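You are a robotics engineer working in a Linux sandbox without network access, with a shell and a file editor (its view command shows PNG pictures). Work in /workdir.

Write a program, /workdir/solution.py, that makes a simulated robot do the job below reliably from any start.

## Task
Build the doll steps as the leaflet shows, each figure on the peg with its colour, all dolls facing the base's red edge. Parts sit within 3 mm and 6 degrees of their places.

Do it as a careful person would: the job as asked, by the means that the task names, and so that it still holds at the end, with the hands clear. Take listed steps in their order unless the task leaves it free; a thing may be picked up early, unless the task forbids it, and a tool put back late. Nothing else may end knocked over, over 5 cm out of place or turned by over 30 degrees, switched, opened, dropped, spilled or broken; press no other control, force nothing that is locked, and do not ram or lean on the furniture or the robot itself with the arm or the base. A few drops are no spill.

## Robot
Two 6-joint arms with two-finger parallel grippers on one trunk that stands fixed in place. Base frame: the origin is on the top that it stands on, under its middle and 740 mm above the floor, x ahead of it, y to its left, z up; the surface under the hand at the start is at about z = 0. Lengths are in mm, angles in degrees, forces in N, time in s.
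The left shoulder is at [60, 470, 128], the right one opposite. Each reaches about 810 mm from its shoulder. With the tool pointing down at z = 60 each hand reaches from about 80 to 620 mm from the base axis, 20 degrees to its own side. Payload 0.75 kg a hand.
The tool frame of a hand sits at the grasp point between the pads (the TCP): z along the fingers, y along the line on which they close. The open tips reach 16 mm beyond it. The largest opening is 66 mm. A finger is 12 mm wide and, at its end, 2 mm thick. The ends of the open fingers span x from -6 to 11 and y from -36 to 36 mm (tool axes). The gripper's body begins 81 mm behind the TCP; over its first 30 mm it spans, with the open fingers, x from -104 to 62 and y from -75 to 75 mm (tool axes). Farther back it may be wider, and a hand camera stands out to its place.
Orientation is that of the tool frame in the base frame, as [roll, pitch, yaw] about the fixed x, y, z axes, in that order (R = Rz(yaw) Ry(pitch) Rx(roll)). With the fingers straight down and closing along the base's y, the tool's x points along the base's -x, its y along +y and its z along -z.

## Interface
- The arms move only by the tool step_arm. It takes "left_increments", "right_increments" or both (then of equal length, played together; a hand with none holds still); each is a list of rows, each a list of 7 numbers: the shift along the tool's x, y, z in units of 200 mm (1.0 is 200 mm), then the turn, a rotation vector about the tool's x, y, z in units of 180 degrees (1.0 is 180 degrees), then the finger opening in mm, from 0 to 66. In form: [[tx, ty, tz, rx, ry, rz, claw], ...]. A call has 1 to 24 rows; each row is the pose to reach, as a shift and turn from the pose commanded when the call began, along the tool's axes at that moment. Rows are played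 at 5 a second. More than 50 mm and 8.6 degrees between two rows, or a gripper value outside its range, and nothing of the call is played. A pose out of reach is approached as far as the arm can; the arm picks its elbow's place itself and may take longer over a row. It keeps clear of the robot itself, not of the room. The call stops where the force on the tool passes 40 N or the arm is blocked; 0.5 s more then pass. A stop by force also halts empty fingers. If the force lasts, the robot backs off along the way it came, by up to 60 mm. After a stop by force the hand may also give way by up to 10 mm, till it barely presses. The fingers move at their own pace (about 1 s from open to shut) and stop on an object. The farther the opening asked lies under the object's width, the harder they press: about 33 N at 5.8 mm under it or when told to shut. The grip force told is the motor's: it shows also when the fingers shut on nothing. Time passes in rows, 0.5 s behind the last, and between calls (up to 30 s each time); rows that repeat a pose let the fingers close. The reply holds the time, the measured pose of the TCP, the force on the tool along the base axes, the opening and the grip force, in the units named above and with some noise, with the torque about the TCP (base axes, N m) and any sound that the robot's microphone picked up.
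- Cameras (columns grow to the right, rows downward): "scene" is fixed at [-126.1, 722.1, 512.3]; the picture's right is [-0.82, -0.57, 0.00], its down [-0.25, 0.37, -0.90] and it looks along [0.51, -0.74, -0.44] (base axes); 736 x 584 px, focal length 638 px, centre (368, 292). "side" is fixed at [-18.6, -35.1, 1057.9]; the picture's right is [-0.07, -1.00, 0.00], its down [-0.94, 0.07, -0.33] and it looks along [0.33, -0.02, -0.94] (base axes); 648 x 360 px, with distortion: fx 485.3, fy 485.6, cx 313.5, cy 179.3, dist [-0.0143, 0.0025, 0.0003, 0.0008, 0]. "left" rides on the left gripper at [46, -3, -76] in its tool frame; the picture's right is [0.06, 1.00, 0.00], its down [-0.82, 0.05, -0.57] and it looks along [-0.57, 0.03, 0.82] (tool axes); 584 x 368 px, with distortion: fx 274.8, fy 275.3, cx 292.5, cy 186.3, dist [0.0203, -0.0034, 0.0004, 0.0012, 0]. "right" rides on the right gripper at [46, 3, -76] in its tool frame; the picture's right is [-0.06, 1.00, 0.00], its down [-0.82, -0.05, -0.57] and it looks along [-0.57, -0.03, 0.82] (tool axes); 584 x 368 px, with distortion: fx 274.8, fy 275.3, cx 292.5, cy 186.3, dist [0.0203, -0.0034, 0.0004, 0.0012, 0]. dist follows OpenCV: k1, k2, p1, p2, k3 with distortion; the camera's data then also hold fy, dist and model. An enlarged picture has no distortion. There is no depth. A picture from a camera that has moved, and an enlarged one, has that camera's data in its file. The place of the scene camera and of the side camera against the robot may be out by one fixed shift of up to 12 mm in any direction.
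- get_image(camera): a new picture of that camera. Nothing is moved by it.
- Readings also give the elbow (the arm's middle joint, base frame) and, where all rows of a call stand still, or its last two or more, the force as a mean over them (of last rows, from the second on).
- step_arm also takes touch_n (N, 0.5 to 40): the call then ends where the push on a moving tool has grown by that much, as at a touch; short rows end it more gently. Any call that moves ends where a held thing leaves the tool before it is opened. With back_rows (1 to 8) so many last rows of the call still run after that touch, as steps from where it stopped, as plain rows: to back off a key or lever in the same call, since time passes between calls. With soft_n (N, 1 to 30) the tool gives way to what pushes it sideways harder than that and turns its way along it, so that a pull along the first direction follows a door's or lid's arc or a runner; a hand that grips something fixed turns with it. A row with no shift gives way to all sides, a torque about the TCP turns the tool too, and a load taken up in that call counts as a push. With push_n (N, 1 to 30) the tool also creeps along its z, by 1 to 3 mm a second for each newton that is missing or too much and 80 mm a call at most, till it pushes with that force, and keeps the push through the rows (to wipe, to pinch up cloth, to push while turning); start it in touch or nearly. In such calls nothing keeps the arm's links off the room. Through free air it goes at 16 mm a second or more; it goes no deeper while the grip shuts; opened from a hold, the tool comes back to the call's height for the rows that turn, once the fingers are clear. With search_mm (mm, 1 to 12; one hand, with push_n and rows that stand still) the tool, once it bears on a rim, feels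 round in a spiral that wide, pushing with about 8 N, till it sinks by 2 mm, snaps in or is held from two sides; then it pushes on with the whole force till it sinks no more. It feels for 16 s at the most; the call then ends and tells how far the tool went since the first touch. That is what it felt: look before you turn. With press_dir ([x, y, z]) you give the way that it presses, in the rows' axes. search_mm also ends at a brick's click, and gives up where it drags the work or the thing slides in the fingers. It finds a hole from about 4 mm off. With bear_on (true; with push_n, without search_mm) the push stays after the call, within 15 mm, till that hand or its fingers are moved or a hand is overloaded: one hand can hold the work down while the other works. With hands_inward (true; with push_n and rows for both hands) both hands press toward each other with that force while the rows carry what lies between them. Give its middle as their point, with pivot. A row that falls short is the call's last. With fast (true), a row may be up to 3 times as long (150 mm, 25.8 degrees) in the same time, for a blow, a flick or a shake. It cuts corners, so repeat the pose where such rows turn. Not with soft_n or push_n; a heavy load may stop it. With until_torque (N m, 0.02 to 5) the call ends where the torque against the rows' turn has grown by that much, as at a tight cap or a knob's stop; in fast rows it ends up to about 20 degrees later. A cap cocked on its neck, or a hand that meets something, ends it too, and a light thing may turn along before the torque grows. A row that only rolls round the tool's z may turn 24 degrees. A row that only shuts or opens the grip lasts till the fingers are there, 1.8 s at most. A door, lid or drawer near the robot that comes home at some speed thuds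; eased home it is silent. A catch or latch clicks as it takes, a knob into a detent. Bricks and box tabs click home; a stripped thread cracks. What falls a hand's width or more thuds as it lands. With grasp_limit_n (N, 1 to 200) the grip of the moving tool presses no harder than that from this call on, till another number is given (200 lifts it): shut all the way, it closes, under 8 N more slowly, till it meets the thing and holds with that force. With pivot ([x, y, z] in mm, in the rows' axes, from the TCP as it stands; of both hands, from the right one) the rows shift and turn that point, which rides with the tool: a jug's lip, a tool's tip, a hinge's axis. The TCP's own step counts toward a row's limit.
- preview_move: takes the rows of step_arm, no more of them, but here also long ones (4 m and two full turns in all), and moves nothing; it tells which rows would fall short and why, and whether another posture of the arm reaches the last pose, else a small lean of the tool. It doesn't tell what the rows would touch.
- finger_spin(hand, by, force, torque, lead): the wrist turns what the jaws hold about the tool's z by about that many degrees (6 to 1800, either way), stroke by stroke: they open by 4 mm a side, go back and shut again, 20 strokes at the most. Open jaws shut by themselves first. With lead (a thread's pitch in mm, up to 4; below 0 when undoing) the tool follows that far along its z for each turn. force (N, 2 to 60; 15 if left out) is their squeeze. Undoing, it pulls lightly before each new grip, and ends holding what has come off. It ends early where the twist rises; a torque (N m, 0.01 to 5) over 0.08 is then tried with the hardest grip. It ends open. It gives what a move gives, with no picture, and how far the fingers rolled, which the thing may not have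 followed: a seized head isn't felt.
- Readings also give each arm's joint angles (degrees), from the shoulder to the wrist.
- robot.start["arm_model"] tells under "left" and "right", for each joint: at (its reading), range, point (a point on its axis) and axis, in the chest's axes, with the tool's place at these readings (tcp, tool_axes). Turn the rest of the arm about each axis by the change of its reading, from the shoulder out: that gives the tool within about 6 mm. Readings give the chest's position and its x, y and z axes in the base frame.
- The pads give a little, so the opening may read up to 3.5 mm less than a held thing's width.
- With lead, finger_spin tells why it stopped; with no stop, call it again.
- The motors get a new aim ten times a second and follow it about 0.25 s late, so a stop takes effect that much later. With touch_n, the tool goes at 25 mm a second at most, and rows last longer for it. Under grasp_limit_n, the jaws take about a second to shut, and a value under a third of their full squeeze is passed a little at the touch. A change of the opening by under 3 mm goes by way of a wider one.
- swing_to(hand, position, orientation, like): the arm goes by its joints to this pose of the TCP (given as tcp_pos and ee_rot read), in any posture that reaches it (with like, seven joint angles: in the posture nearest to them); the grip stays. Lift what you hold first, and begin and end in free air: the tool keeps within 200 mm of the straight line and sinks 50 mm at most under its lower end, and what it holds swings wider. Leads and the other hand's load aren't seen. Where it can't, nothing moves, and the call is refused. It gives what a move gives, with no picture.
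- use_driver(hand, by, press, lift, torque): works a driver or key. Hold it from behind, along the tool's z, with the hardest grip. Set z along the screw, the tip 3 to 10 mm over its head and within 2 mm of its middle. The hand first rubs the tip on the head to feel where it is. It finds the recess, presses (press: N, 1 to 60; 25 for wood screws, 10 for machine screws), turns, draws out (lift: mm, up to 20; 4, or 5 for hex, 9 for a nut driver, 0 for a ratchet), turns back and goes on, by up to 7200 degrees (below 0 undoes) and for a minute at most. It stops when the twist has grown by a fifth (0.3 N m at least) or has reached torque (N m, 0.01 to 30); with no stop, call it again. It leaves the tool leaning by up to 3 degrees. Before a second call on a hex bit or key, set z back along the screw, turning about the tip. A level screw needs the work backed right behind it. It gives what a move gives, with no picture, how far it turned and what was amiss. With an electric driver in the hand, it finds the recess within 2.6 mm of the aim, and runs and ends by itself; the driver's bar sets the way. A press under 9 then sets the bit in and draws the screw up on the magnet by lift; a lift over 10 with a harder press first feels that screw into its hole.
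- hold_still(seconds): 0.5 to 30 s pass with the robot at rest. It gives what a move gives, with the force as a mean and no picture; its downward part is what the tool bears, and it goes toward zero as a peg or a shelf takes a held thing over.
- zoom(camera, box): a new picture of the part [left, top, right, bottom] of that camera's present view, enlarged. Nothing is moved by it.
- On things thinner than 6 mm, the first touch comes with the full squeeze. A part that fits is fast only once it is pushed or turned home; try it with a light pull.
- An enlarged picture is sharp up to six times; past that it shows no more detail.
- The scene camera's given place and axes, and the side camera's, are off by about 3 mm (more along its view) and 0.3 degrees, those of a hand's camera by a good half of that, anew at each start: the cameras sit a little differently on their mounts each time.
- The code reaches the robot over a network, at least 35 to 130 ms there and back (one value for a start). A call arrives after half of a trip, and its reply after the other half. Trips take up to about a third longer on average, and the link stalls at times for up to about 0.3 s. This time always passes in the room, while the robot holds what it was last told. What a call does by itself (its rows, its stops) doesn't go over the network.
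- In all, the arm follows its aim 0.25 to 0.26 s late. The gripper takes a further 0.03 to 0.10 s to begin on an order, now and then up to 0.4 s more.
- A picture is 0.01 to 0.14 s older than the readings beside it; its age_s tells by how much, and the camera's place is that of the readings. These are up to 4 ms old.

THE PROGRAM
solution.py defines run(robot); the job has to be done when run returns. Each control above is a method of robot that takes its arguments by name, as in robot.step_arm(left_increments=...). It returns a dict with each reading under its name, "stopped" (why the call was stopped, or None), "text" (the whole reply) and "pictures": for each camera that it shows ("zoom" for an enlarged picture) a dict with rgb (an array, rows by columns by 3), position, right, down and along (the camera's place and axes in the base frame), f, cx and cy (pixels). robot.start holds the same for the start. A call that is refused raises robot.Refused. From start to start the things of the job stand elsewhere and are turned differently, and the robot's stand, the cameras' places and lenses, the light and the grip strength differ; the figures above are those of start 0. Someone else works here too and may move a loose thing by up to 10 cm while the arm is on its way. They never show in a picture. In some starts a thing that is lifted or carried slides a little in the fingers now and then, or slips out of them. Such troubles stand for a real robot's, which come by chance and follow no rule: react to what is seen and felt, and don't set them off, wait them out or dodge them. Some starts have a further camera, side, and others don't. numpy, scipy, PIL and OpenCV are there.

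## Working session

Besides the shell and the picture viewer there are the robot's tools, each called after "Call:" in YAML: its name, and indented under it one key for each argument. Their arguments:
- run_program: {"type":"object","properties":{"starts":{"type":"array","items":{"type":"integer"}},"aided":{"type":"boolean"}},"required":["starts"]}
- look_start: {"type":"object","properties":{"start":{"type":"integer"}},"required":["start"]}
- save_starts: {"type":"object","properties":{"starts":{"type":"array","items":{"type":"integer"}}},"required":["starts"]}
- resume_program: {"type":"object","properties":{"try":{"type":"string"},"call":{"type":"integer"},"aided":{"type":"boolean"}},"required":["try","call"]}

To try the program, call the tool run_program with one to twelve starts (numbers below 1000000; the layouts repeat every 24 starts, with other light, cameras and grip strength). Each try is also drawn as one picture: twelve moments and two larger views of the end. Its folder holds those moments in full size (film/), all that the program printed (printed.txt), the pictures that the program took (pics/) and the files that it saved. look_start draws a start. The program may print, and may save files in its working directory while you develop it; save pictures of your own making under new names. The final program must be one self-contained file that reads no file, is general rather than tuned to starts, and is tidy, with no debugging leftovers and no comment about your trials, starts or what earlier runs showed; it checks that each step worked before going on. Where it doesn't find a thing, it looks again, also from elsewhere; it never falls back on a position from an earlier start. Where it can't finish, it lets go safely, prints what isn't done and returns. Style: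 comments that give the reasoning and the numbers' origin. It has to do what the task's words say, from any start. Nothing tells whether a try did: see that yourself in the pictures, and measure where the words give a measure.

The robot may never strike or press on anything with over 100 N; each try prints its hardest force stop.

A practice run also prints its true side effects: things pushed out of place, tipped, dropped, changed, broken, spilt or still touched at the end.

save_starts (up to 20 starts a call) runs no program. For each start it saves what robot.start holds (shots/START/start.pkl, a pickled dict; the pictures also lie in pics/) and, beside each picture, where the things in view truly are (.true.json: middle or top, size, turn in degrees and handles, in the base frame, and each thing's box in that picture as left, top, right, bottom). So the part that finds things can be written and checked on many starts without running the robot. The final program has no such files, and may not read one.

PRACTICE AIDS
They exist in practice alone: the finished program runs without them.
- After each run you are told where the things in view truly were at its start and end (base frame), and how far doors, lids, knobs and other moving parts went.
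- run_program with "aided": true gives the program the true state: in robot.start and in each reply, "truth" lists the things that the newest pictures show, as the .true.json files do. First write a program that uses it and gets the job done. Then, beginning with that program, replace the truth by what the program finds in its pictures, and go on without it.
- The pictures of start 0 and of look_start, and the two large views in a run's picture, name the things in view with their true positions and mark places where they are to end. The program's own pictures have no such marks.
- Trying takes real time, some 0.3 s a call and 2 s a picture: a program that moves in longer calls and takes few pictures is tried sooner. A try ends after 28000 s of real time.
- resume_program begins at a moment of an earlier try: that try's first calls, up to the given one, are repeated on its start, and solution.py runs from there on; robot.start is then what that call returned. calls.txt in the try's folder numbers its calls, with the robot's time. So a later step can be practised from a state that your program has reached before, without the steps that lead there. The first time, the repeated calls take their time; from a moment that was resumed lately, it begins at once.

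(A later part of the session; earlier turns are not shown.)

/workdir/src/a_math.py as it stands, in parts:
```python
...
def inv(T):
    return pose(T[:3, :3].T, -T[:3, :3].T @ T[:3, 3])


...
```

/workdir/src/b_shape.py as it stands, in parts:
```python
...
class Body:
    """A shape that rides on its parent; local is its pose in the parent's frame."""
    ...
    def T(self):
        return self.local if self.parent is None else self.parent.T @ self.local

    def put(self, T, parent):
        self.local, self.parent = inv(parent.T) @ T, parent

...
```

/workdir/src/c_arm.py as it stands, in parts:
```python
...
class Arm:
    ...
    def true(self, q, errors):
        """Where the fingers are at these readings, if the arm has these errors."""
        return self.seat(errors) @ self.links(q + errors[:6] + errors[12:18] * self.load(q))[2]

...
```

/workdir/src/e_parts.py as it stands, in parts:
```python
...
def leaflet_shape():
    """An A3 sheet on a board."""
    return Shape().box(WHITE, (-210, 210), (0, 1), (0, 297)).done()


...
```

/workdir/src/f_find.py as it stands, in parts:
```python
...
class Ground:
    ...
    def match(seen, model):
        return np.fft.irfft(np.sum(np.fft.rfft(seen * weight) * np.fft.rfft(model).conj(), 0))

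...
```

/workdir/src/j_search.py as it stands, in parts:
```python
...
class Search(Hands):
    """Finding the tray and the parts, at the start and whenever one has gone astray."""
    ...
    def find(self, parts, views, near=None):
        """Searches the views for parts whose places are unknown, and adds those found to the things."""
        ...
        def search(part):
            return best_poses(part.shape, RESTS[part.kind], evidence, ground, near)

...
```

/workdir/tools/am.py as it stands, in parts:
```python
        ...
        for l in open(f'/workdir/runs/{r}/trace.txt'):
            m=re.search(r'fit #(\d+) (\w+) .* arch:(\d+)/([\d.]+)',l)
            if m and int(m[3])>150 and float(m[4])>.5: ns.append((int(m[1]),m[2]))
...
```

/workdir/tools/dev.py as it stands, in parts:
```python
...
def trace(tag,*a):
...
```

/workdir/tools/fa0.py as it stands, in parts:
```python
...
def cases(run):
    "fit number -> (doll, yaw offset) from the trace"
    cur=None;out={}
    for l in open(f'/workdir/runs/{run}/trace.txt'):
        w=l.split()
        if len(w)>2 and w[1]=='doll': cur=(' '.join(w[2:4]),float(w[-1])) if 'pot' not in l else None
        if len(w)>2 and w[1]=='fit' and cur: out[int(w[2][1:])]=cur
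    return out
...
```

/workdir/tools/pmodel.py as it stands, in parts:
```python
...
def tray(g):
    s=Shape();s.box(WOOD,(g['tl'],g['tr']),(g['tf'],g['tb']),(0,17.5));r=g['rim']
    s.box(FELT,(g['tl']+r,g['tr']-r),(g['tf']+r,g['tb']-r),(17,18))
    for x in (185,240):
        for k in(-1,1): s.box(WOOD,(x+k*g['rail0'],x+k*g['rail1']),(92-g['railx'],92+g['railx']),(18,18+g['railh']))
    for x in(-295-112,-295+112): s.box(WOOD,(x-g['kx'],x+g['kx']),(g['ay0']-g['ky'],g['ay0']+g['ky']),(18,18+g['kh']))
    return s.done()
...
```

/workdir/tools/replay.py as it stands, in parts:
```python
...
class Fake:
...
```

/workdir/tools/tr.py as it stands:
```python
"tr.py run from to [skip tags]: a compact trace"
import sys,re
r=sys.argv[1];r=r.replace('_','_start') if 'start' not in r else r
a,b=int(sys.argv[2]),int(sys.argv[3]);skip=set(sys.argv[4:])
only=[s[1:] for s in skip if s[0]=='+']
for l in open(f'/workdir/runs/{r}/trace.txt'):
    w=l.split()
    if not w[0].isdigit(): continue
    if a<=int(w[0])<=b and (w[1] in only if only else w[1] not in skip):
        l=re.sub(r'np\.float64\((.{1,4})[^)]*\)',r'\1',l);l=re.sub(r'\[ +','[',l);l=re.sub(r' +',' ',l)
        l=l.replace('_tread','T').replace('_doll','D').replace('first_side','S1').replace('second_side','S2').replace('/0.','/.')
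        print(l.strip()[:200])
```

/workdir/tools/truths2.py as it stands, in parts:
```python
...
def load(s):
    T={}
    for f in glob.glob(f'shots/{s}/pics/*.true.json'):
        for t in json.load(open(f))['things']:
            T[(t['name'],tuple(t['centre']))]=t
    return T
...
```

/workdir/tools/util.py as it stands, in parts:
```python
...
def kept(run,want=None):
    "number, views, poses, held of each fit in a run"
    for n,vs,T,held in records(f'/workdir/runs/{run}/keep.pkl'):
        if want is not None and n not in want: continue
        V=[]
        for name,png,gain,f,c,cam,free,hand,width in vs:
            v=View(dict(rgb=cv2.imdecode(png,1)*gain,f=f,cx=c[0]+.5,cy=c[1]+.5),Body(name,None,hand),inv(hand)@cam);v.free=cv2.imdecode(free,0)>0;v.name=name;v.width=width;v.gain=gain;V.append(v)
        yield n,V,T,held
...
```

```bash
cd /workdir/tools && cat dev.py show.py
```

```text
"development hooks: trace log and annotated pictures"
from util import *
import builtins
T0=time.time();N=[0];W=[None];KEEP=[]
def fmt(a):
    if isinstance(a,np.ndarray): return np.array2string(a,precision=2,suppress_small=True,max_line_width=200)
    if isinstance(a,float): return '%.2f'%a
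    return str(a)
class Stop(BaseException): pass
BAD=[0];LIMIT=[5400,14]
def wrap_run(run):
    def go(robot):
        try: run(robot)
        except Stop: print('STOPPED by the development cap')
        print('cpu %.0f s, real %.0f s'%(time.process_time(),time.time()-T0))
    return go
def trace(tag,*a):
    BAD[0]+=tag=='TROUBLE'
    if time.time()-T0>LIMIT[0] or BAD[0]>LIMIT[1]: raise Stop
    if tag=='widened' and a[0]==a[1]: return
    if tag=='force': return
    if tag=='job': W[0]=a[0];return
    if tag=='play':
        with open('plays.pkl','ab') as f: pickle.dump((a[0].name,np.array(a[1]),a[0].q,a[0].force,a[0].way,a[0].held is not None),f)
        if np.max(abs(a[0].q-a[0].aim))<2.5*DEG and 'short' not in a[2]['text']: return
        tag,a='SHORT',[a[0].name,(a[0].q-a[0].aim)/DEG,a[0].q/DEG,a[2]['text'][:420].replace('\n',' | ')]
    if tag=='fit':
        views,r=a;N[0]+=1;os.makedirs('fits',exist_ok=True)
        ims=[overlay(v,list(r.seen),1,3,[b for b in W[0].things if b not in r.seen]) for v in views]
        cv2.imwrite('fits/%04d.jpg'%N[0],np.vstack(ims),[1,90])
        with open('keep.pkl','ab') as f: pickle.dump((N[0],[(v.arm.name,cv2.imencode('.png',np.clip(v.rgb/v.gain,0,255).round().astype('uint8'))[1],v.gain,v.f,v.c,v.camera,cv2.imencode('.png',v.free.astype('uint8'))[1],v.hand.T,v.arm.width) for v in views],{b.name:b.T for b in W[0].things},[x.held.name for x in W[0].arms if x.held]),f)
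        a=['#%d'%N[0],''.join(v.arm.name[0] for v in views),'%.2f'%r.found]+['%s:%d/%.2f'%(b.name.replace(' ','_'),r.seen[b],r.support[b]) for b in r.seen if r.seen[b]>5]
    with open('trace.txt','a') as f: f.write('%4d %s %s\n'%(time.time()-T0,tag,' '.join(fmt(x) for x in a)))
"show.py cols scale run:n,n,n ..."
import sys;sys.path.insert(0,'/workdir/tools')
from util import *
ims=[];lab=[];sc=float(sys.argv[2])
for a in sys.argv[3:]:
    r,ns=a.split(':');r=r.replace('_','_start') if 'start' not in r else r
    for n in ns.split(','):
        I=cv2.imread(f'/workdir/runs/{r}/fits/{int(n):04d}.jpg')
        for k in range(0,len(I),372): ims.append(cv2.resize(I[k:k+372],None,fx=sc,fy=sc,interpolation=cv2.INTER_AREA));lab.append(r.replace('start','')+' #'+n)
sheet(ims,int(sys.argv[1]),labels=lab)
```

```bash
cd /workdir && cat src/f_find.py; cd tools; python3 tr.py 034_120 0 480 +fit | cut -c1-60 | tail -22
```

```text
from f_eyes import *


# --------------------------------------------------------------------------------------
# Finding a part anew. Each pixel gives the odds that it shows a certain paint rather than
# what is known to lie behind it; a pose is as good as the odds summed over the part's skin.
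# --------------------------------------------------------------------------------------
def colour_code(rgb):
    """One of 32 x 32 x 32 cells, on a root scale so that dark colours are told apart too."""
    k = (np.sqrt(np.clip(rgb, 0, 255)) * 2).astype(int)
    return (k[..., 0] * 32 + k[..., 1]) * 32 + k[..., 2]


def colour_shares(codes):
    counts = np.bincount(codes, minlength=32 ** 3).astype(np.float32).reshape(32, 32, 32)
    return gaussian_filter(counts, 0.6).ravel() / (len(codes) + 1)


@cache
def paint_table(gain):
    """For each paint, the log share of each colour cell under light of all strengths, for a camera's gain."""
    rng, n, table = np.random.default_rng(0), 40000, []
    for colour in COLOURS:
        light = np.exp(rng.normal(-0.45, 0.32, (n, 1)) + rng.normal(0, 0.025, (n, 3)))
        # The wooden table throws warm light on things, and gloss adds white.
        light *= np.exp(rng.exponential(0.08, (n, 1)) * [1, 0.1, -1.2])
        rgb = np.hypot(colour, rng.lognormal(3.3, 0.8, (n, 1))) * light
        table.append(colour_shares(colour_code(np.minimum(rgb, 253 * np.array(gain)))))
    table[HEAD] = 0.6 * table[HEAD] + 0.4 * table[SKIN]
    table[LEAF] = 0.3 * (table[GREEN] + table[GREY] + table[BROWN]) + 0.1 * table[BLACK]
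    return np.log(np.array(table) + 1e-6)


class Evidence:
    """A view, held against the scene that is known to be in it.

    The colours to expect of a wide surface are counted in the view itself, which allows for shadows
    and clutter. Where the part sought could fill much of the surface, the known paints serve.
    """

    def __init__(self, view, scene, fills=False):
        self.view, self.camera, self.table = view, view.camera, paint_table(tuple(view.gain))
        width, height = view.size
        grid = np.stack(np.meshgrid(np.arange(1.5, width + 2, 4), np.arange(1.5, height + 2, 4)), -1)
        depth, label, _ = cast(scene, self.camera[:3, 3], view.rays(grid.reshape(-1, 2)) @ self.camera[:3, :3].T)

        def enlarged(cells):
            return np.kron(cells.reshape(grid.shape[:2]), np.ones((4, 4), cells.dtype))[:height, :width]

        self.depth, self.code, label = enlarged(np.minimum(depth, 1e4)), colour_code(view.rgb), enlarged(label)
        expected = np.full(self.code.shape, 2e-5)
        for paint in np.unique(label[view.free]):
            region = label == paint
            wide = not fills and paint in (NOTHING, WOOD, FELT, WHITE, BLACK) and np.sum(region & view.free) > 5000
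            shares = colour_shares(self.code[region & view.free]) if wide else np.exp(self.table[paint])
            # The scene is a few pixels out, so near a border either side's colours are expected.
            region = cv2.dilate(region.astype(np.uint8), np.ones((7, 7))) > 0
            expected[region] = np.maximum(expected[region], shares[self.code[region]])
        self.expected = np.log(expected)

    def odds(self, paint, row, column):
        return np.clip(self.table[paint, self.code[row, column]] - self.expected[row, column], -2, 3)

    def score(self, shape, R, p, count=150):
        """For many poses: the odds summed over the skin that shows, and the share of it that does."""
        points, paint, normal = (a[:count] for a in shape.skin)
        turn = (self.camera[:3, :3].T @ R).transpose(0, 2, 1)
        X = points @ turn + apply(inv(self.camera), p)[:, None]
        far = np.linalg.norm(X, axis=2)
        pixels = self.view.project(X)
        column, row = np.rint(np.clip(pixels, 0, self.view.size - 1)).astype(int).transpose(2, 0, 1)
        shows = self.view.usable(pixels) & (far < self.depth[row, column] + 10)
        # A point counts by the area that it takes up in the picture, and not at all near the outline.
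        shows = shows * np.maximum(-1.7 * np.sum(normal @ turn * X, 2) / far - 0.3, 0)
        return np.mean(shows * self.odds(paint, row, column), 1), shows.mean(1)

    def explain(self, body):
        """Takes a found part's pixels out of the evidence for others."""
        points = apply(inv(self.camera) @ body.T, body.shape.points)
        if points[:, 2].min() > 10:
            self.view = copy(self.view)
            self.view.hide(points)

    def hints(self, paint):
        """A row for each pixel that speaks for the paint: its weight, the eye, its ray, and how far that goes."""
        row, column = 2 * np.array(np.nonzero(self.view.free[::2, ::2] & (self.depth[::2, ::2] < 900)))
        weight = self.odds(paint, row, column) - 0.8
        rays = self.view.rays(np.c_[column, row]) @ self.camera[:3, :3].T
        return np.c_[weight ** 2, 0 * rays + self.camera[:3, 3], rays, self.depth[row, column]][weight > 0]


class Ground:
    """The height of the scene on a 3 mm grid over the work area."""
    FIRST, LAST = np.array([10.0, -895]), np.array([700.0, 620])

    def __init__(self, scene):
        x, y = np.meshgrid(*(np.arange(a, b + 3, 3) for a, b in zip(self.FIRST, self.LAST)), indexing="ij")
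        eye = np.array([0, 0, 1e6])
        rays = unit(np.c_[x.ravel(), y.ravel(), 0 * x.ravel()] - eye)
        far, paint, _ = cast(scene, eye, rays)
        heights = np.clip(eye[2] + far * rays[:, 2], 0, 400).reshape(x.shape)
        # A figure sinks over a peg.
        self.heights = np.where(paint.reshape(x.shape) == PEG, minimum_filter(heights, 5), heights)

    def under(self, xy):
        at = np.rint((np.clip(xy, self.FIRST, self.LAST) - self.FIRST) / 3).astype(int)
        return self.heights[at[..., 0], at[..., 1]]

    def rest(self, shape, R, xy):
        """Where the shape's origin is when, so turned, it rests with its centre over xy."""
        points = shape.balls[:, :3] - shape.centre
        points = points[::len(points) // 150 + 1] @ R.transpose(0, 2, 1)
        # Drawn in a little, so that a part does not seem to rest on what is merely beside it.
        z = np.max(self.under(xy[:, None] + 0.7 * points[..., :2]) - points[..., 2], 1)
        return np.c_[xy, z] - R @ shape.centre


def best_poses(shape, rests, evidence, ground, near=None, count=12):
    """So many distinct poses that the evidence favours, the best first, with their scores.

    rests lists the ways it may lie, as turns about its x and y and how far these may vary.
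    near, a point and a distance, limits the search.
    """
    rng = np.random.default_rng(0)
    points, paints, _ = shape.skin
    rests, guesses = np.array(rests, float) * DEG, []

    def turns(x):
        return Rotation.from_euler("ZXY", x[:, 2:5]).as_matrix()

    def judge(x):
        R = turns(x)
        p = ground.rest(shape, R, x[:, :2])
        score, shown = np.sum([e.score(shape, R, p) for e in evidence], 0)
        allowed = np.all((x[:, :2] > ground.FIRST) & (x[:, :2] < ground.LAST), 1) & (p[:, 2] < 175)
        if near is not None:
            allowed &= np.linalg.norm(x[:, :2] - near[0][:2], axis=1) < near[1]
        # A pose that fits well should beat one that fits loosely in more views.
        return np.where(allowed, score / np.sqrt(shown + 0.2), -10), p

    # First guesses put a random point of the skin on the ray of a pixel that has its paint.
    for paint in np.flatnonzero(np.bincount(paints) > 0.04 * len(paints)):
        hints, n = np.vstack([e.hints(paint) for e in evidence]), 500
        if len(hints):
            _, eye, ray, far = np.hsplit(rng.choice(hints, n, p=hints[:, 0] / hints[:, 0].sum()), (1, 4, 7))
            x = np.c_[np.zeros((n, 2)), rng.uniform(0, 2 * np.pi, n), rests[rng.integers(len(rests), size=n)]]
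            R = turns(x)
            point = (R @ points[rng.choice(np.flatnonzero(paints == paint), n), :, None])[..., 0]
            # It lies before what the ray would hit; how far before follows from the ground beneath it.
            height = (eye + ray * far)[:, 2] + rng.uniform(5, 120, n)
            for _ in range(3):
                hit = eye + ray * ((height - eye[:, 2]) / np.minimum(ray[:, 2], -0.05))[:, None]
                x[:, :2] = (hit - point + R @ shape.centre)[:, :2]
                height = (ground.rest(shape, R, x[:, :2]) + point)[:, 2]
            guesses.append(x)
    if not guesses:
        return [(np.eye(4), 0.0)]
    x = np.vstack(guesses)
    # The best of each way of lying then climb on their own, in ever smaller random steps.
    score = judge(x)[0]
    x = np.vstack([x[np.argsort(-np.where(np.all(x[:, 3:] == r, 1), score, -20))[:36 // len(rests)]] for r in rests])
    for size, keep in zip((1, 1, 0.7, 0.5, 0.35, 0.25, 0.15, 0.1, 0.06), (36, 24, 16, 12, 8, 6, 4, 3, 1)):
        steps = size * np.c_[np.tile([0.16 * shape.radius] * 2 + [0.25], (len(x), 1)), x[:, 5:], 0 * x[:, 5:]]
        trial = x + steps * rng.normal(size=(min(400 // len(x), 30), len(x), 7))
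        trial[0] = x
        score = judge(trial.reshape(-1, 7))[0].reshape(-1, len(x))
        x = trial[score.argmax(0), np.arange(len(x))][np.argsort(-score.max(0))]
        # One whose points lie within a tenth of the part's size of a better one's adds nothing.
        marks = points[:12] @ turns(x).transpose(0, 2, 1) + judge(x)[1][:, None]
        twins = np.linalg.norm(marks[:, None] - marks, axis=3).mean(2) < 0.2 * shape.radius
        x = x[~np.tril(twins, -1).any(1)][:max(keep, count)]
    return [(pose(R, p), score) for R, score, p in zip(turns(x), *judge(x))]


def facing(doll, view, scene):
    """The turn about its axis that lays the doll's model face on the one in the view, and its doubt.

    The head is unrolled into a map of azimuth and height, on which the turn is a shift.
    """
    azimuth, z = np.meshgrid(np.arange(360) * DEG, np.arange(44.6, 56, 0.3))
    ring = np.sqrt(HEAD_RADIUS ** 2 - (z - HEAD_Z) ** 2)
    out = np.stack([ring * np.sin(azimuth), -ring * np.cos(azimuth), z - HEAD_Z], -1)
    points, eye = apply(doll.T @ shift(0, 0, HEAD_Z), out), view.camera[:3, 3]
    pixels, rays = view.project(apply(inv(view.camera), points)), unit(points - eye)
    free = cast(scene, eye, rays.reshape(-1, 3))[0].reshape(z.shape) > np.linalg.norm(points - eye, axis=2) - 2
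    square_on = -np.sum(out @ doll.T[:3, :3].T * rays, 2) / HEAD_RADIUS
    weight = np.clip(3 * square_on - 0.8, 0, 1) * free * view.usable(pixels)
    r, g, b = view.sample(pixels).transpose(2, 0, 1)

    def match(seen, model):
        return np.fft.irfft(np.sum(np.fft.rfft(seen * weight) * np.fft.rfft(model).conj(), 0))

    # Even in shade, skin is yellower than hair by 35 grey levels; low down, the hair mirrors the dress.
    warm = np.clip((r + g - 2 * b - 36) / 10, -1, 1) * (z > 48)
    score = match(warm, abs(wrap(azimuth)) < HAIRLINE) / np.sum(z[:, 0] > 48)
    # Only the back of the head in view leaves a wide range of turns equally good.
    mean = np.average(np.exp(1j * azimuth[0]), weights=np.exp((score - score.max()) / 2))
    turn, doubt = np.angle(mean), np.sqrt(2 - 2 * min(abs(mean), 1))
    # The eyes, the bindi and the mouth are darker than the skin round them, and sharper marks.
    spots = sum(np.clip(3 * (size - np.hypot(ring * wrap(azimuth - a * DEG), z - h)) + 0.5, 0, 1)
                for a, h, size in SPOTS)
    light = np.log(g + 10)
    around = [gaussian_filter(x, (5, 10), mode=("nearest", "wrap")) for x in (light * weight, weight)]
    score = match(around[0] / (around[1] + 1e-6) - light, spots) / spots.sum()
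    score = np.where(abs(wrap(azimuth[0] - turn)) < 10 * DEG + doubt, score, 0)
    TRACE("facing", doll.name, turn / DEG, doubt / DEG, float(score.max()))
    if score.max() > 0.15:
        return np.angle(np.sum(np.maximum(score - 0.7 * score.max(), 0) * np.exp(1j * azimuth[0]))), 1.5 * DEG
    return turn, max(doubt, 3 * DEG)
76 fit #18 r 0.79 tray:236/.77 S1:118/.75 S2:58/.83 greenT:7
77 fit #19 r 0.78 tray:328/.75 S1:51/.92 S2:71/.89
77 fit #20 r 0.87 tray:364/.88 S1:74/.91 S2:74/.88
77 fit #21 r 0.86 tray:275/.87 S1:66/.85 S2:77/.94
77 fit #22 r 0.81 tray:302/.80 S1:52/.85 S2:48/.96
77 fit #23 r 0.78 tray:201/.81 S1:21/.86 S2:23/.78
78 fit #24 r 0.81 tray:198/.85
361 fit #25 r 0.82 tray:200/.84 redD:34/.94
363 fit #26 r 0.82 tray:98/.71 redD:153/.95
374 fit #27 r 0.78 tray:167/.81 S2:7/.00 redD:56/.91
378 fit #28 r 0.88 tray:37/.97 redD:59/.97
385 fit #29 r 0.81 tray:12/.92 redD:35/1.00
387 fit #30 r 0.82 redD:62/.95
399 fit #31 r 0.83 tray:20/1.00 redD:36/.97
410 fit #32 r 0.82 tray:38/.84 redD:55/.95
422 fit #33 r 0.83 tray:228/.78 S1:90/.90 S2:121/.85 base:65
433 fit #34 r 0.87 tray:207/.80 S1:103/.98 S2:57/.86 greenT:
448 fit #35 l 0.87 tray:118/.86 S1:102/.95 S2:69/.90 base:10
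464 fit #36 r 0.90 tray:139/.82 S1:61/.98 S2:86/.93 base:232
475 fit #37 r 0.85 tray:209/.83 S1:119/.98 S2:97/.92 base:19
475 fit #38 r 0.84 tray:209/.83 S1:119/.98 S2:98/.92 base:19
476 fit #39 r 0.84 tray:211/.84 S1:117/.97 S2:98/.91 base:19
```

```bash
cd /workdir && ls runs | grep -E '^0(2[5-9]|3)' | tr '\n' ' '; echo; ls -la runs/034_start120 | head -20; ls runs/032_start98; cat tools/ff2.py | head -60
```

```text
025_start74 025_start76 025_start78 025_start79 025_start81 025_start83 025_start89 025_start91 025_start92 025_start95 026_start92 027_start92 028_start92 029_start17 029_start20 030_start92 031_start103 031_start96 032_start108 032_start109 032_start110 032_start111 032_start112 032_start114 032_start115 032_start117 032_start118 032_start119 032_start97 032_start98 033_start120 033_start121 033_start122 033_start123 033_start124 033_start125 033_start126 033_start127 033_start128 033_start129 033_start130 033_start131 034_start120 034_start124 034_start127 034_start132 034_start133 034_start134 034_start135 034_start136 034_start137 034_start138 034_start139 034_start143 
total 146268
drwxr-xr-x   5 agent agent      4096 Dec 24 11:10 .
drwxr-xr-x 139 agent agent      4096 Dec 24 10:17 ..
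-rw-r--r--   1 agent agent     36938 Jan  1  1970 calls.txt
drwxr-xr-x   2 agent agent      4096 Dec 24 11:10 film
-rw-r--r--   1 agent agent   1512169 Jan  1  1970 film.png
drwxr-xr-x   2 agent agent     12288 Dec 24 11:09 fits
-rw-r--r--   1 agent agent 147427510 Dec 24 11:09 keep.pkl
drwxr-xr-x   2 agent agent     36864 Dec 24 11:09 pics
-rw-r--r--   1 agent agent    475521 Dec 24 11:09 plays.pkl
-rw-r--r--   1 agent agent       500 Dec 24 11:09 printed.txt
-rw-r--r--   1 agent agent    136653 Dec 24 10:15 solution.py
-rw-r--r--   1 agent agent     86999 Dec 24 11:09 trace.txt
calls.txt
film.png
fits
plays.pkl
printed.txt
solution.py
trace.txt
from ff import *
import f_find
CASES=[('5','pink',265),('5','pink',282),('14','purple',497),('18','pink',301),('18','orange',439),('18','green',509),('18','white',567)]
if not os.path.exists('/tmp/ff2.pkl'):
    D=[]
    for r,c,n in CASES:
        K=list(kept('015_start'+r,{n-1,n,n+1}));D.append((r,c,n,K[1][1]+K[2][1],K[2][2],K[0][2][c+' doll']))
    pickle.dump(D,open('/tmp/ff2.pkl','wb'))
ims=[]
for r,c,n,V,T,true in pickle.load(open('/tmp/ff2.pkl','rb')):
    W=Search(Fake(pickle.load(open('/workdir/shots/0/start.pkl','rb'))));W.tray.local=T['tray'];name=c+' doll'
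    P={p.name:p for p in [W.base,*W.racked,*W.figures.values()]};W.things=[W.tray]
    for k,t in T.items():
        if k in P and k!=name: P[k].put(t,W.tray);W.things.append(P[k])
        elif k=='leaflet': W.things.append(Body(k,leaflet_shape(),t))
    p=P[name];G=W.ground();p.put(true,W.tray);fit(V,{p:p.level_doubt(3,0)},[p],W.things+[p]);true=p.T;o=[]
    for fills in(False,True):
        E=[Evidence(v,[W.room,*W.things],fills) for v in V]
        s=np.sum([e.score(p.shape,true[None,:3,:3],true[None,:3,3]) for e in E],0)[:,0]
        b=best_poses(p.shape,RESTS['doll'],E,G,(true[:3,3],140))[0]
        o+=[s,'best %.2f/%.2f off %.0f'%(b[1],b[2],np.linalg.norm((b[0]-true)[:3,3]))]
    print(r,c,true[:3,3],'rest z %.1f'%G.rest(p.shape,true[None,:3,:3],true[None,:2,3])[0,2],*o)
    u=V[0].project(apply(inv(V[0].camera),p.middle)).astype(int);I=cv2.copyMakeBorder(bgr(V[0]),50,50,50,50,0);ims.append(cv2.resize(I[max(u[1],0):u[1]+100,max(u[0],0):u[0]+100],None,fx=3,fy=3))
sheet(ims,4)
```

```bash
cd /workdir/tools && python3 show.py 2 1 034_120:33,34,35,36,37,39 && cat ff.py fakerobot.py; grep -n "def kept" -A14 util.py
```

```text
"finder on recorded views: ff.py run name n,n [n,n ...]"
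from fb import *
from replay import Fake
import j_search
from j_search import *
def go(run,name,ns,near=True,verbose=False):
    K=list(kept(run,set(ns)));V=[v for k in K for v in k[1]];T=K[-1][2]
    W=Search(Fake(pickle.load(open('/workdir/shots/0/start.pkl','rb'))));W.tray.local=T['tray']
    P={p.name:p for p in [W.base,*W.racked,*W.figures.values()]};W.things=[W.tray]
    for k,t in T.items():
        if k in P and k!=name: P[k].put(t,W.tray);W.things.append(P[k])
        elif k=='leaflet': W.things.append(Body(k,leaflet_shape(),t))
    L=[];j_search.TRACE=lambda *a:L.append(a);p=P[name];t=time.time();W.find([p],V)
    f=[a for a in L if a[0]=='found'][0]
    print(run,ns,'%.1fs'%(time.time()-t),f[2],'%.0f %.2f/%.2f'%f[3:],'->',p.middle if p in W.things else 'LOST',p.T[2,:3],' '.join('%d/%.2f'%a[3:5] for a in L if a[0]=='guess'))
    return W,V,p
if __name__=='__main__':
    ims=[]
    for a in sys.argv[3:]:
        W,V,p=go(sys.argv[1].replace('_','_start'),sys.argv[2],[int(x) for x in a.split(',')]);ims+=[overlay(v,[p],1,3,[b for b in W.things if b is not p]) for v in V]
    sheet(ims,2)
"kinematic stand-in to catch plain errors offline"
from util import *
class Kin:
    def __init__(s,n):
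        s.start=pickle.load(open(f'/workdir/shots/{n%24}/start.pkl','rb'));s.r=dict(s.start);s.r['stopped']=None;s.r['text']='';s.rows=0;s.calls=0
        s.A={h:Arm(s,h) for h in('left','right')}
    def put(s,h,T):
        s.cmd=getattr(s,'cmd',{});s.cmd[h]=T;a=s.A[h];q=a.joints(T);T=a.links(q+a.lag(q))[2]
        s.r[h+'_tcp_pos']=T[:3,3];s.r[h+'_ee_rot']=Rotation.from_matrix(T[:3,:3]).as_euler('xyz',degrees=True);return s.r
    def swing_to(s,hand,position,orientation): return s.put(hand,pose(Rotation.from_euler('xyz',orientation,degrees=True).as_matrix(),position))
    def step_arm(s,**k):
        (h,rows),=k.items();h=h.split('_')[0];s.rows+=len(rows);s.calls+=1
        s.r[h+'_grip_width']=rows[-1][6] or s.want
        return s.put(h,s.cmd[h]@small(np.array(rows[-1][:6])*np.repeat([200,np.pi],3)))
    def preview_move(s,**k): return dict(text='')
    def zoom(s,camera,box): return dict(pictures=dict(zoom=dict(rgb=np.full((372,584,3),100,'uint8'),f=280.,cx=293.,cy=188.)))
50:def kept(run,want=None):
51-    "number, views, poses, held of each fit in a run"
52-    for n,vs,T,held in records(f'/workdir/runs/{run}/keep.pkl'):
53-        if want is not None and n not in want: continue
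54-        V=[]
55-        for name,png,gain,f,c,cam,free,hand,width in vs:
56-            v=View(dict(rgb=cv2.imdecode(png,1)*gain,f=f,cx=c[0]+.5,cy=c[1]+.5),Body(name,None,hand),inv(hand)@cam);v.free=cv2.imdecode(free,0)>0;v.name=name;v.width=width;v.gain=gain;V.append(v)
57-        yield n,V,T,held
58-def shape_of(k):
59-    return (pot_shape() if 'pot' in k else doll_shape(PN[k.split()[0]]) if 'doll' in k else tread_shape(*TREADS[k]) if 'tread' in k else globals()[k.rstrip('12').split()[-1]+'_shape']())
```

View /workdir/view/a.png

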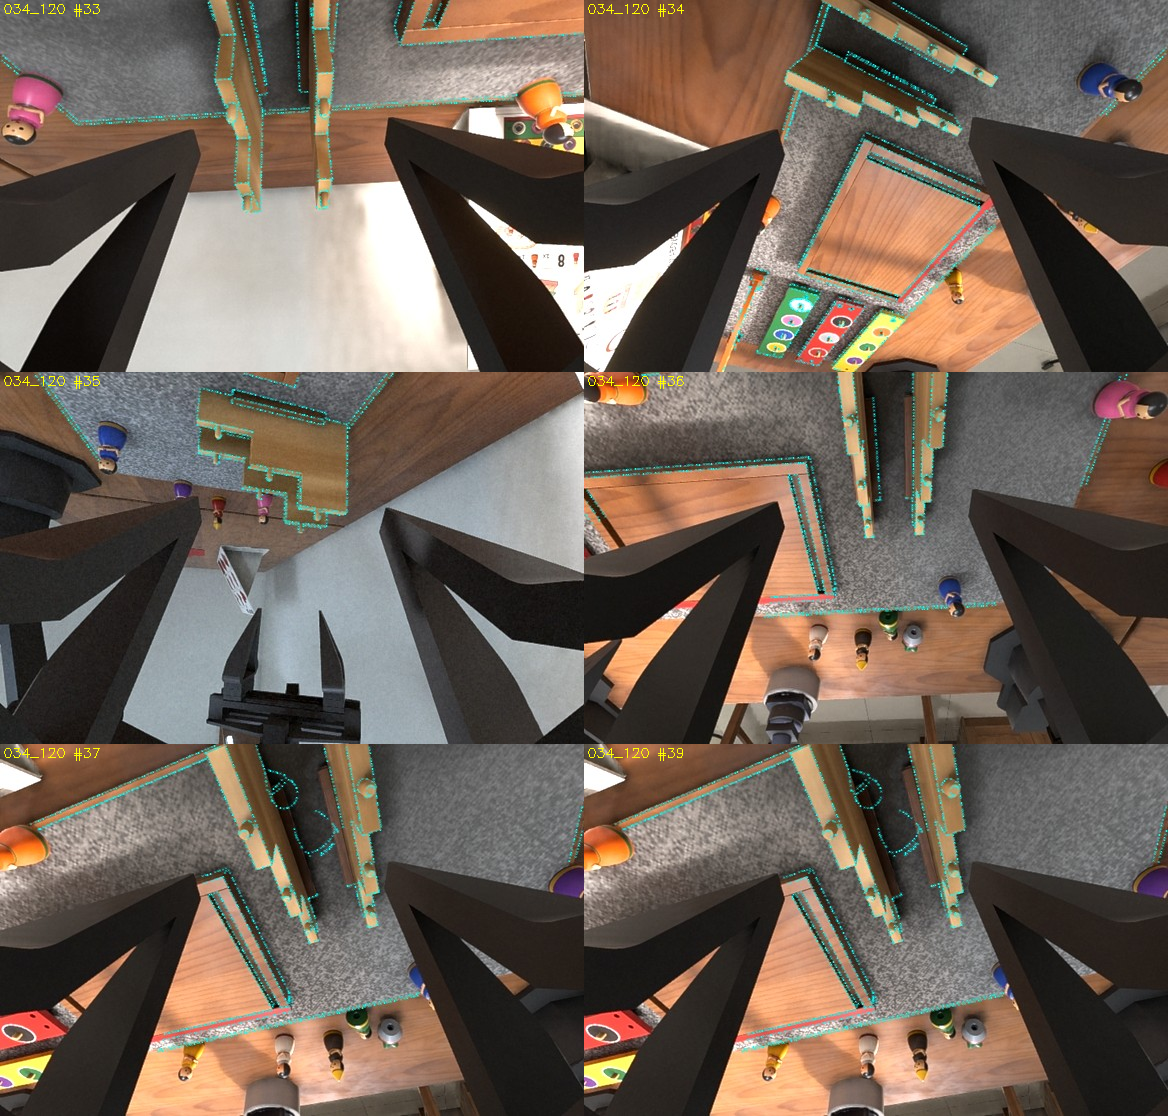

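```bash
cd /workdir && ls shots | tr '\n' ' '; ls shots/0 shots/0/pics; cat > tools/fs.py <<'E'
"first finds of each dev run against the layout's truth"
import glob,re,json,sys,numpy as np
def truth(n):
    d={}
    for f in glob.glob(f'/workdir/shots/{n%24}/**/*.true.json',recursive=True):
        j=json.load(open(f))
        for t in (j if isinstance(j,list) else j.get('things',j)):
            d[t['name']]=t
    return d
if __name__=='__main__':
    print(list(truth(0).items())[4])
E
python3 tools/fs.py
```

```text
0 1 10 11 12 13 14 15 16 17 18 19 2 20 21 22 23 3 4 5 6 7 8 9 shots/0:
pics
start.pkl

shots/0/pics:
000_left.json
000_left.png
000_left.true.json
000_right.json
000_right.png
000_right.true.json
000_scene.json
000_scene.png
000_scene.true.json
000_side.json
000_side.png
000_side.true.json
('blue doll', {'name': 'blue doll', 'centre': [248.0, -283.0, 48.0], 'size': [30.0, 30.0, 59.0], 'yaw': -171.0, 'tilt': 0, 'foot_top_z': [18.0, 78.0]})
```

```bash
cd /workdir && cat >> tools/fs.py <<'E'
    rows=[]
    for f in sorted(glob.glob('/workdir/runs/0[23]*/trace.txt')):
        run=f.split('/')[-2]
        if run<'022': continue
        n=int(run.split('start')[1]);T=truth(n);seen=set()
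        for l in open(f):
            if ' take ' in l: break
            m=re.match(r'\s*(\d+) found (\w+ doll|pot) \[(.*?)\] (\S+) (\S+)( \[(.*?)\] (\S+))?',l)
            if m and m[2] not in seen:
                seen.add(m[2]);t=T.get('toy water pot' if m[2]=='pot' else m[2])
                if t is None: continue
                p=np.array((m[7] or m[3]).split(),float);e=np.linalg.norm((p-t['centre'])[:2])
                rows.append((run,m[2],float(m[4]),float(m[5]),e,t['tilt'],m[8]))
    ok=np.array([r[4]<25 for r in rows]);s=np.array([r[3] for r in rows]);c=np.array([r[2] for r in rows])
    print(len(rows),'right',ok.sum(),'support pct',np.percentile(s[ok],[0,1,2,5,10,25,50]),'score pct',np.percentile(c[ok],[0,1,2,5,10,25,50]))
    for r in rows:
        if r[4]>=25 or r[3]<0.4 or (r[2]<=.8 and r[3]<=.45): print(*r[:4],round(r[4]),r[5],r[6],'WRONG'*bool(r[4]>=25),'accepted'*(r[2]>.8 or r[3]>.45))
E
python3 tools/fs.py | tail -n +2
```

```text
480 right 476 support pct [0.29  0.415 0.45  0.51  0.54  0.6   0.65 ] score pct [0.21   0.7925 0.945  1.0675 1.22   1.52   1.75  ]
025_start79 pot 1.92 0.36 5 0 0.00  accepted
025_start91 white doll 0.62 0.15 179 0 0.00 WRONG 
032_start109 pot 1.52 0.38 4 0 0.00  accepted
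034_start120 white doll 1.72 0.39 147 0 68.21 WRONG accepted
034_start120 pot 0.94 0.32 2 104 106.97  accepted
034_start120 black doll 0.87 0.14 323 0 98.75 WRONG accepted
034_start133 pot 1.56 0.29 3 0 0.00  accepted
034_start139 black doll 1.04 0.24 213 0 91.93 WRONG accepted
```

```bash
cd /workdir && python3 - <<'E'
import glob,re
for f in sorted(glob.glob('/workdir/runs/0[123]*/trace.txt')):
    run=f.split('/')[-2]
    if run<'018' or run=='034_start120': continue
    L=[l for l in open(f) if re.match(r'\s*\d+ (found|take|TROUBLE) ',l)];first=True
    for k,l in enumerate(L):
        if ' take ' in l: first=False
        m=re.match(r'\s*(\d+) found (\w+ doll|pot) \[(.*?)\] (\S+) (\S+)( \[(.*?)\] (\S+))?',l)
        if m and not first and float(m[5])<=.45 and float(m[4])>.8:
            nx=[x for x in L[k+1:] if m[2] in x][:1]
            print(run,re.sub(r' +',' ',l.strip())[:110],'=>',re.sub(r' +',' ',nx[0].strip())[:90] if nx else '')
E
```

```text
019_start48 1242 found pot [ 262.61 -189.03 34.48] 104.00 0.26 0.63 => 1249 found pot [ 261.25 -189.36 34.48] 104.00 0.15 0.75
019_start48 1249 found pot [ 261.25 -189.36 34.48] 104.00 0.15 0.75 => 1256 found pot [ 265.6 -191.29 32.66] 96.19 0.44 1.02
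019_start48 1256 found pot [ 265.6 -191.29 32.66] 96.19 0.44 1.02 => 1264 take pot right [ -0. -9.46 26.39 -96.18 96.18 46.91] 1.50
019_start49 1360 found pot [ 227.21 -139.77 34.48] 104.00 0.02 0.01 => 1368 found pot [ 270.72 -182.03 38.93] 74.37 0.45 0.39
019_start49 1368 found pot [ 270.72 -182.03 38.93] 74.37 0.45 0.39 => 1373 TROUBLE pot the pot is not where it was
019_start49 1395 found pot [ 278.5 -187.15 34.48] 104.00 0.34 0.37 => 1415 found pot [ 278.42 -183.96 34.48] 104.00 0.41 0.41
019_start49 1415 found pot [ 278.42 -183.96 34.48] 104.00 0.41 0.41 => 1424 take pot right [ -0. -10.6 24.63 -89.35 89.35 53.68] 2.00
021_start44 2232 found red doll [ 138.56 -421.72 50.5 ] 0.88 0.45 [ 139.35 -423.43 50.5 ] 0.00 => 2246 TROUBLE red doll no hand reaches the red doll
024_start43 1778 found white doll [ 137.65 -158.28 12.61] 0.86 0.43 [ 140.8 -156.58 21.97] 74.77 => 1796 found white doll [ 136.36 -158.98 11.83] 0.96 0.72 [ 135.74 -158.87 11.59] 98.16
024_start64 1976 found purple doll [154.96 -60.48 32.99] 0.81 0.33 [146.21 -76.13 15.01] 89.71 => 1992 found purple doll [147.59 -75.45 11.83] 1.01 0.68 [147.25 -75.1 12.38] 98.16
024_start65 2069 found white doll [ 463.76 -341.97 47.9 ] 1.08 0.39 [ 463.14 -342.25 47.9 ] 0.00 => 2074 take white doll right [ 0. 0. 50. -128.81 98.84 28.56] 0.25
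024_start68 1884 found black doll [372.72 -24.16 144.53] 0.84 0.43 [372.56 -22.9 145.23] 41.33 => 1891 TROUBLE black doll the black doll is not where it was
024_start68 1909 found black doll [374.35 -18.55 143.63] 1.06 0.29 [371.98 -23.56 143.63] 0.00 => 1915 TROUBLE black doll the black doll is not where it was
024_start68 1937 found black doll [373.53 -18.29 143.75] 1.21 0.40 [371.31 -23.24 143.75] 0.00 => 1944 TROUBLE black doll the black doll is not where it was
024_start68 1963 found black doll [371.87 -17.11 143.74] 1.11 0.45 [369.54 -12.69 142.05] 29.08 => 1969 TROUBLE black doll no hand reaches the black doll
025_start76 1944 found orange doll [ 378.86 -404.05 11.83] 0.91 0.43 [ 377.41 -403.25 13.54] 100.43 => 1953 take orange doll right [ -0. -5.3 33.82 -89.35 89.35 53.68] -0.50
025_start92 1040 found red doll [ 138.4 -422.27 50.5 ] 0.83 0.41 [ 138.86 -423.94 50.5 ] 0.00 => 1048 TROUBLE red doll no hand reaches the red doll
025_start92 1624 found red doll [ 138.72 -422.45 50.5 ] 0.89 0.44 [ 139.37 -423.7 50.5 ] 0.00 => 1630 TROUBLE red doll no hand reaches the red doll
025_start92 2225 found red doll [ 140.55 -422.52 50.5 ] 0.85 0.43 [ 139.46 -423.24 50.5 ] 0.00 => 2231 TROUBLE red doll no hand reaches the red doll
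034_start139 1134 found black doll [ 179.02 -153.43 52. ] 0.99 0.40 [ 176.57 -153.34 52. ] 0.00 => 1145 take black doll right [ 0. 0. 50. -113.44 113.44 25.15] 0.00
```

```bash
cd /workdir/tools && for s in 120 124 127 133 136 137 139; do echo == $s; python3 tr.py 034_$s 0 5000 +TROUBLE | cut -c1-120; done; python3 tr.py 034_120 1970 2700 +found +take +aside +noway +TROUBLE | cut -c1-150 | head -50; cat replay.py | head -40
```

```text
== 120
476 TROUBLE black doll the black doll is not where it was
617 TROUBLE black doll the black doll is not where it was
754 TROUBLE black doll the black doll is not where it was
802 TROUBLE black doll the black doll is not where it was
833 TROUBLE black doll the black doll is not where it was
878 TROUBLE black doll the black doll is not where it was
2425 TROUBLE green doll there is no place to put the green doll down
== 124
427 TROUBLE black doll the black doll is not where it was
== 127
367 TROUBLE pot no hand reaches the pot
402 TROUBLE pot no hand reaches the pot
800 TROUBLE pot no hand reaches the pot
806 TROUBLE pot no hand reaches the pot
== 133
984 TROUBLE yellow tread the left arm stopped in row 7 (left hand): the held thing left the tool; the commanded pose is 
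2102 TROUBLE blue doll the right arm stopped in row 1 (right hand): the held thing left the tool; the commanded pose is 
== 136
556 TROUBLE purple doll the purple doll is not where it was
== 137
409 TROUBLE red doll no hand reaches the red doll
== 139
1158 TROUBLE black doll the black doll is not where it was
1979 found pot [136.52 -213.86 16.11] 0.79 0.70 [123.91 -230.48 14.6 ] 102.93
1987 take pot right [-0. -10.88 13.93 -50.54 -50.54 -79.33] 7.65
2006 aside pot [343.73 -272.56 40.45] -170.91 -0.21
2038 found pot [320.99 -247.84 34.48] 0.61 0.37 [322.65 -246.68 34.85] 103.73
2047 found pot [320.89 -250.12 34.48] 0.42 0.65 [325.38 -248.64 31.41] 103.43
2060 take pot right [-0. -10.06 25.54 -92.79 92.79 50.38] 0.00
2114 aside pot [445. -325. 18.] -39.36 1.00
2136 take pot right [0. 0. 23. -113.44 113.44 25.15] 0.00
2192 take red doll right [0. 0. 50. -113.44 113.44 25.15] 0.00
2271 take orange doll right [0. 0. 50. -113.44 113.44 25.15] 0.00
2376 found green doll [154.84 -198.01 11.83] 0.74 0.66 [155.69 -196.45 12.29] 98.23
2399 take green doll right [-0. -6. 31. -69.28 69.28 69.28] 0.90
2425 aside green doll [185.35 -195.01 16.48] 93.92 -0.14
2425 TROUBLE green doll there is no place to put the green doll down
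2435 aside green doll [185.35 -195.01 16.48] 93.92 -0.14
2458 found green doll [154.77 -196.91 11.83] 0.68 0.63 [160.93 -193.7 12.15] 98.16
2474 take green doll right [-0. -9. 31. -69.28 69.28 69.28] 1.40
2499 aside green doll [412.58 -509.27 16.86] -170.38 -0.14
2537 found green doll [381.26 -517.88 18.17] 1.08 0.61 [386.29 -520.64 12.42] 100.32
2545 take green doll right [-0. -7.09 36.54 -96.18 96.18 46.91] -0.50
2567 aside green doll [385. -520. 0.] -128.75 1.00
2586 take green doll right [0. 0. 50. -113.44 113.44 25.15] 0.00
2668 take purple doll right [0. 0. 50. -113.44 113.44 25.15] 0.00
from util import *
STARTS=(24,26,29,31,32,37,38,45)
class Fake:
    def __init__(s,start): s.start=start
def load(n,tray=None):
    log=pickle.load(open(f'/workdir/runs/011_start{n}/log.pkl','rb'))
    rb=Fake(pickle.load(open(f'/workdir/runs/011_start{n}/start.pkl','rb')))
    L,R=Arm(rb,'left'),Arm(rb,'right')
    return log,L,R,Eyes(rb,[L,R],tray)
def getview(E,s):
    L,R=E.arms;a,o=(L,R) if s['hand']=='left' else (R,L)
    a.q=s['q'];a.width=s['width'];a.rest=np.eye(4);o.rest=np.eye(4);o.q=o.joints(s['other']);o.width=66
    a.hand.local=a.tool(a.q);o.hand.local=o.tool(o.q)
    return E.view(a,s['p'],a.width)
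def calibrated(n):
    tray,B=true_bodies(n);log,L,R,E=load(n,tray);V=[]
    kit=[b for b in B.values() if not hasattr(b,'truth')]
    for s in log[:12]:
        v=getview(E,s);t=time.time()
        f=E.locate([v],{b:b.level_doubt(1,.5) for b in kit},[tray]+kit,[tray]+kit)
        v.hand=Body('was',None,inv(tray.T)@v.hand.T,tray);v.found=f.found;v.t=time.time()-t;V.append(v)
    for v in V:
        v.hand.put(E.predict(v,E.state),tray)
        f=E.locate([v],{},[tray]+kit,[tray]+kit,learn=False);v.found2=f.found
    return tray,B,V,E,log
if __name__=='__main__':
    for n in STARTS:
        tray,B,V,E,log=calibrated(n)
        print(n,np.array([v.found for v in V]),np.array([v.found2 for v in V]),'%.2f'%np.mean([v.t for v in V]),tray.T[:2,3],yaw_of(tray.T)/DEG)
        if n==32: sheet([overlay(v,[tray]+[b for b in B.values() if not getattr(b,'truth',{}).get('tilt')],1,mask=True) for v in V],3,labels=range(12))
```

```bash
cd /workdir/tools && cat > fq.py <<'E'
"the first search for the figures, on the recorded overview of dev runs: fq.py [extract] run..."
import sys,re
from util import *
from replay import Fake
from fs import truth
import j_search
from j_search import *
def extract(run):
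    n=0
    for l in open(f'/workdir/runs/{run}/trace.txt'):
        if ' found base' in l: break
        m=re.search(r' fit #(\d+)',l)
        if m: n=int(m[1])
    K=[]
    for k in kept(run,set(range(n-11,n+2))):
        K.append(k)
        if k[0]==n+1: break
    T=K[-1][2];tray=K[-2][2]['tray']
    V=[v for k in K[:-1] for v in k[1]]
    for v in V: v.rgb=v.rgb.astype('float16')
    os.makedirs('/tmp/fq',exist_ok=True)
    pickle.dump((V,{k:tray@inv(T['tray'])@t for k,t in T.items()}),open(f'/tmp/fq/{run}.pkl','wb'))
def world(run):
    if not os.path.exists(f'/tmp/fq/{run}.pkl'): extract(run)
    V,T=pickle.load(open(f'/tmp/fq/{run}.pkl','rb'))
    for v in V: v.rgb=v.rgb.astype('float32')
    W=Search(Fake(pickle.load(open('/workdir/shots/0/start.pkl','rb'))));W.tray.local=T['tray'];W.things=[W.tray]
    for p in [W.base,*W.racked]: p.put(T[p.name],W.tray);W.things.append(p)
    W.things.append(Body('leaflet',leaflet_shape(),T['leaflet']))
    return W,V
if __name__=='__main__':
    for run in sys.argv[1:]:
        run=run.replace('_','_start');W,V=world(run);L=[];j_search.TRACE=lambda *a:L.append(a);t=time.process_time()
        W.find(list(W.figures.values()),V,(W.tray.T[:3,3],680));TR=truth(int(run.split('start')[1]));o=[]
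        for p in W.figures.values():
            c=TR.get('toy water pot' if p.name=='pot' else p.name);f=[a for a in L if a[0]=='found' and a[1]==p.name][-1]
            e=np.linalg.norm((p.middle-c['centre'])[:2]) if c else -1
            o.append('%s %.1f/%.2f%s'%(p.name[:3],f[3],f[4],' LOST' if p not in W.things else ' WRONG%d'%e if e>25 else ''))
        print(run[4:],'%.0fs'%(time.process_time()-t),' '.join(o),flush=True)
E
(python3 fq.py 034_120 034_124 034_127 034_132 034_133 034_134 > /tmp/a1.txt 2>&1 & python3 fq.py 034_135 034_136 034_137 034_138 034_139 034_143 > /tmp/a2.txt 2>&1; wait); cat /tmp/a1.txt /tmp/a2.txt
```

```text
start120 44s blu 1.9/0.70 pur 1.2/0.62 pin 1.9/0.61 ora 1.2/0.60 yel 1.6/0.66 pot 0.8/0.69 gre 1.5/0.62 whi 1.7/0.39 WRONG147 red 1.7/0.71 bla 1.0/0.15 WRONG322
start124 46s blu 1.9/0.57 pur 2.0/0.55 pin 2.0/0.48 ora 1.9/0.56 yel 2.0/0.62 pot 2.4/0.40 gre 1.6/0.61 whi 1.8/0.67 red 2.6/0.58 bla 1.5/0.54
start127 37s blu 1.3/0.65 pur 2.3/0.72 pin 2.0/0.64 ora 1.5/0.74 yel 2.1/0.72 pot 1.9/0.47 gre 1.2/0.60 whi 1.0/0.57 red 1.8/0.71 bla 1.9/0.67
start132 43s blu 2.1/0.70 pur 1.6/0.64 pin 1.8/0.57 ora 2.0/0.71 yel 2.1/0.74 pot 2.2/0.55 gre 0.8/0.65 whi 1.4/0.68 red 2.0/0.62 bla 2.8/0.77
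start133 42s blu 1.8/0.71 pur 0.8/0.63 pin 2.3/0.73 ora 1.7/0.71 yel 1.9/0.68 pot 1.6/0.30 gre 1.7/0.74 whi 2.0/0.69 red 1.7/0.57 bla 1.9/0.71
start134 40s blu 1.7/0.64 pur 1.7/0.75 pin 2.3/0.68 ora 2.0/0.72 yel 2.5/0.74 pot 2.0/0.48 gre 1.5/0.73 whi 1.4/0.69 red 1.6/0.64 bla 2.2/0.75
start135 43s blu 1.8/0.60 pur 1.0/0.66 pin 1.7/0.65 ora 1.6/0.64 yel 2.0/0.75 pot 1.6/0.51 gre 1.6/0.62 whi 1.8/0.63 red 1.8/0.70 bla 1.0/0.60
start136 44s blu 2.0/0.64 pur 1.6/0.65 pin 1.6/0.60 ora 2.5/0.58 yel 1.3/0.65 pot 2.3/0.62 gre 1.6/0.62 whi 1.6/0.66 red 1.9/0.64 bla 1.7/0.60
start137 39s blu 2.1/0.62 pur 2.1/0.72 pin 2.0/0.64 ora 1.4/0.58 yel 2.2/0.70 pot 1.3/0.52 gre 0.9/0.58 whi 1.8/0.68 red 1.5/0.57 bla 2.9/0.73
start138 40s blu 1.6/0.65 pur 1.5/0.63 pin 1.5/0.62 ora 1.1/0.65 yel 2.0/0.58 pot 1.2/0.56 gre 1.2/0.57 whi 1.1/0.69 red 1.9/0.64 bla 2.3/0.67
start139 39s blu 1.3/0.66 pur 1.4/0.64 pin 1.5/0.49 ora 1.4/0.65 yel 1.5/0.61 pot 1.4/0.56 gre 1.6/0.62 whi 1.2/0.64 red 1.5/0.61 bla 1.1/0.26 WRONG241
start143 42s blu 1.8/0.69 pur 2.1/0.65 pin 2.0/0.66 ora 2.0/0.77 yel 1.7/0.73 pot 1.6/0.54 gre 1.7/0.66 whi 1.9/0.71 red 2.8/0.76 bla 2.8/0.75
```

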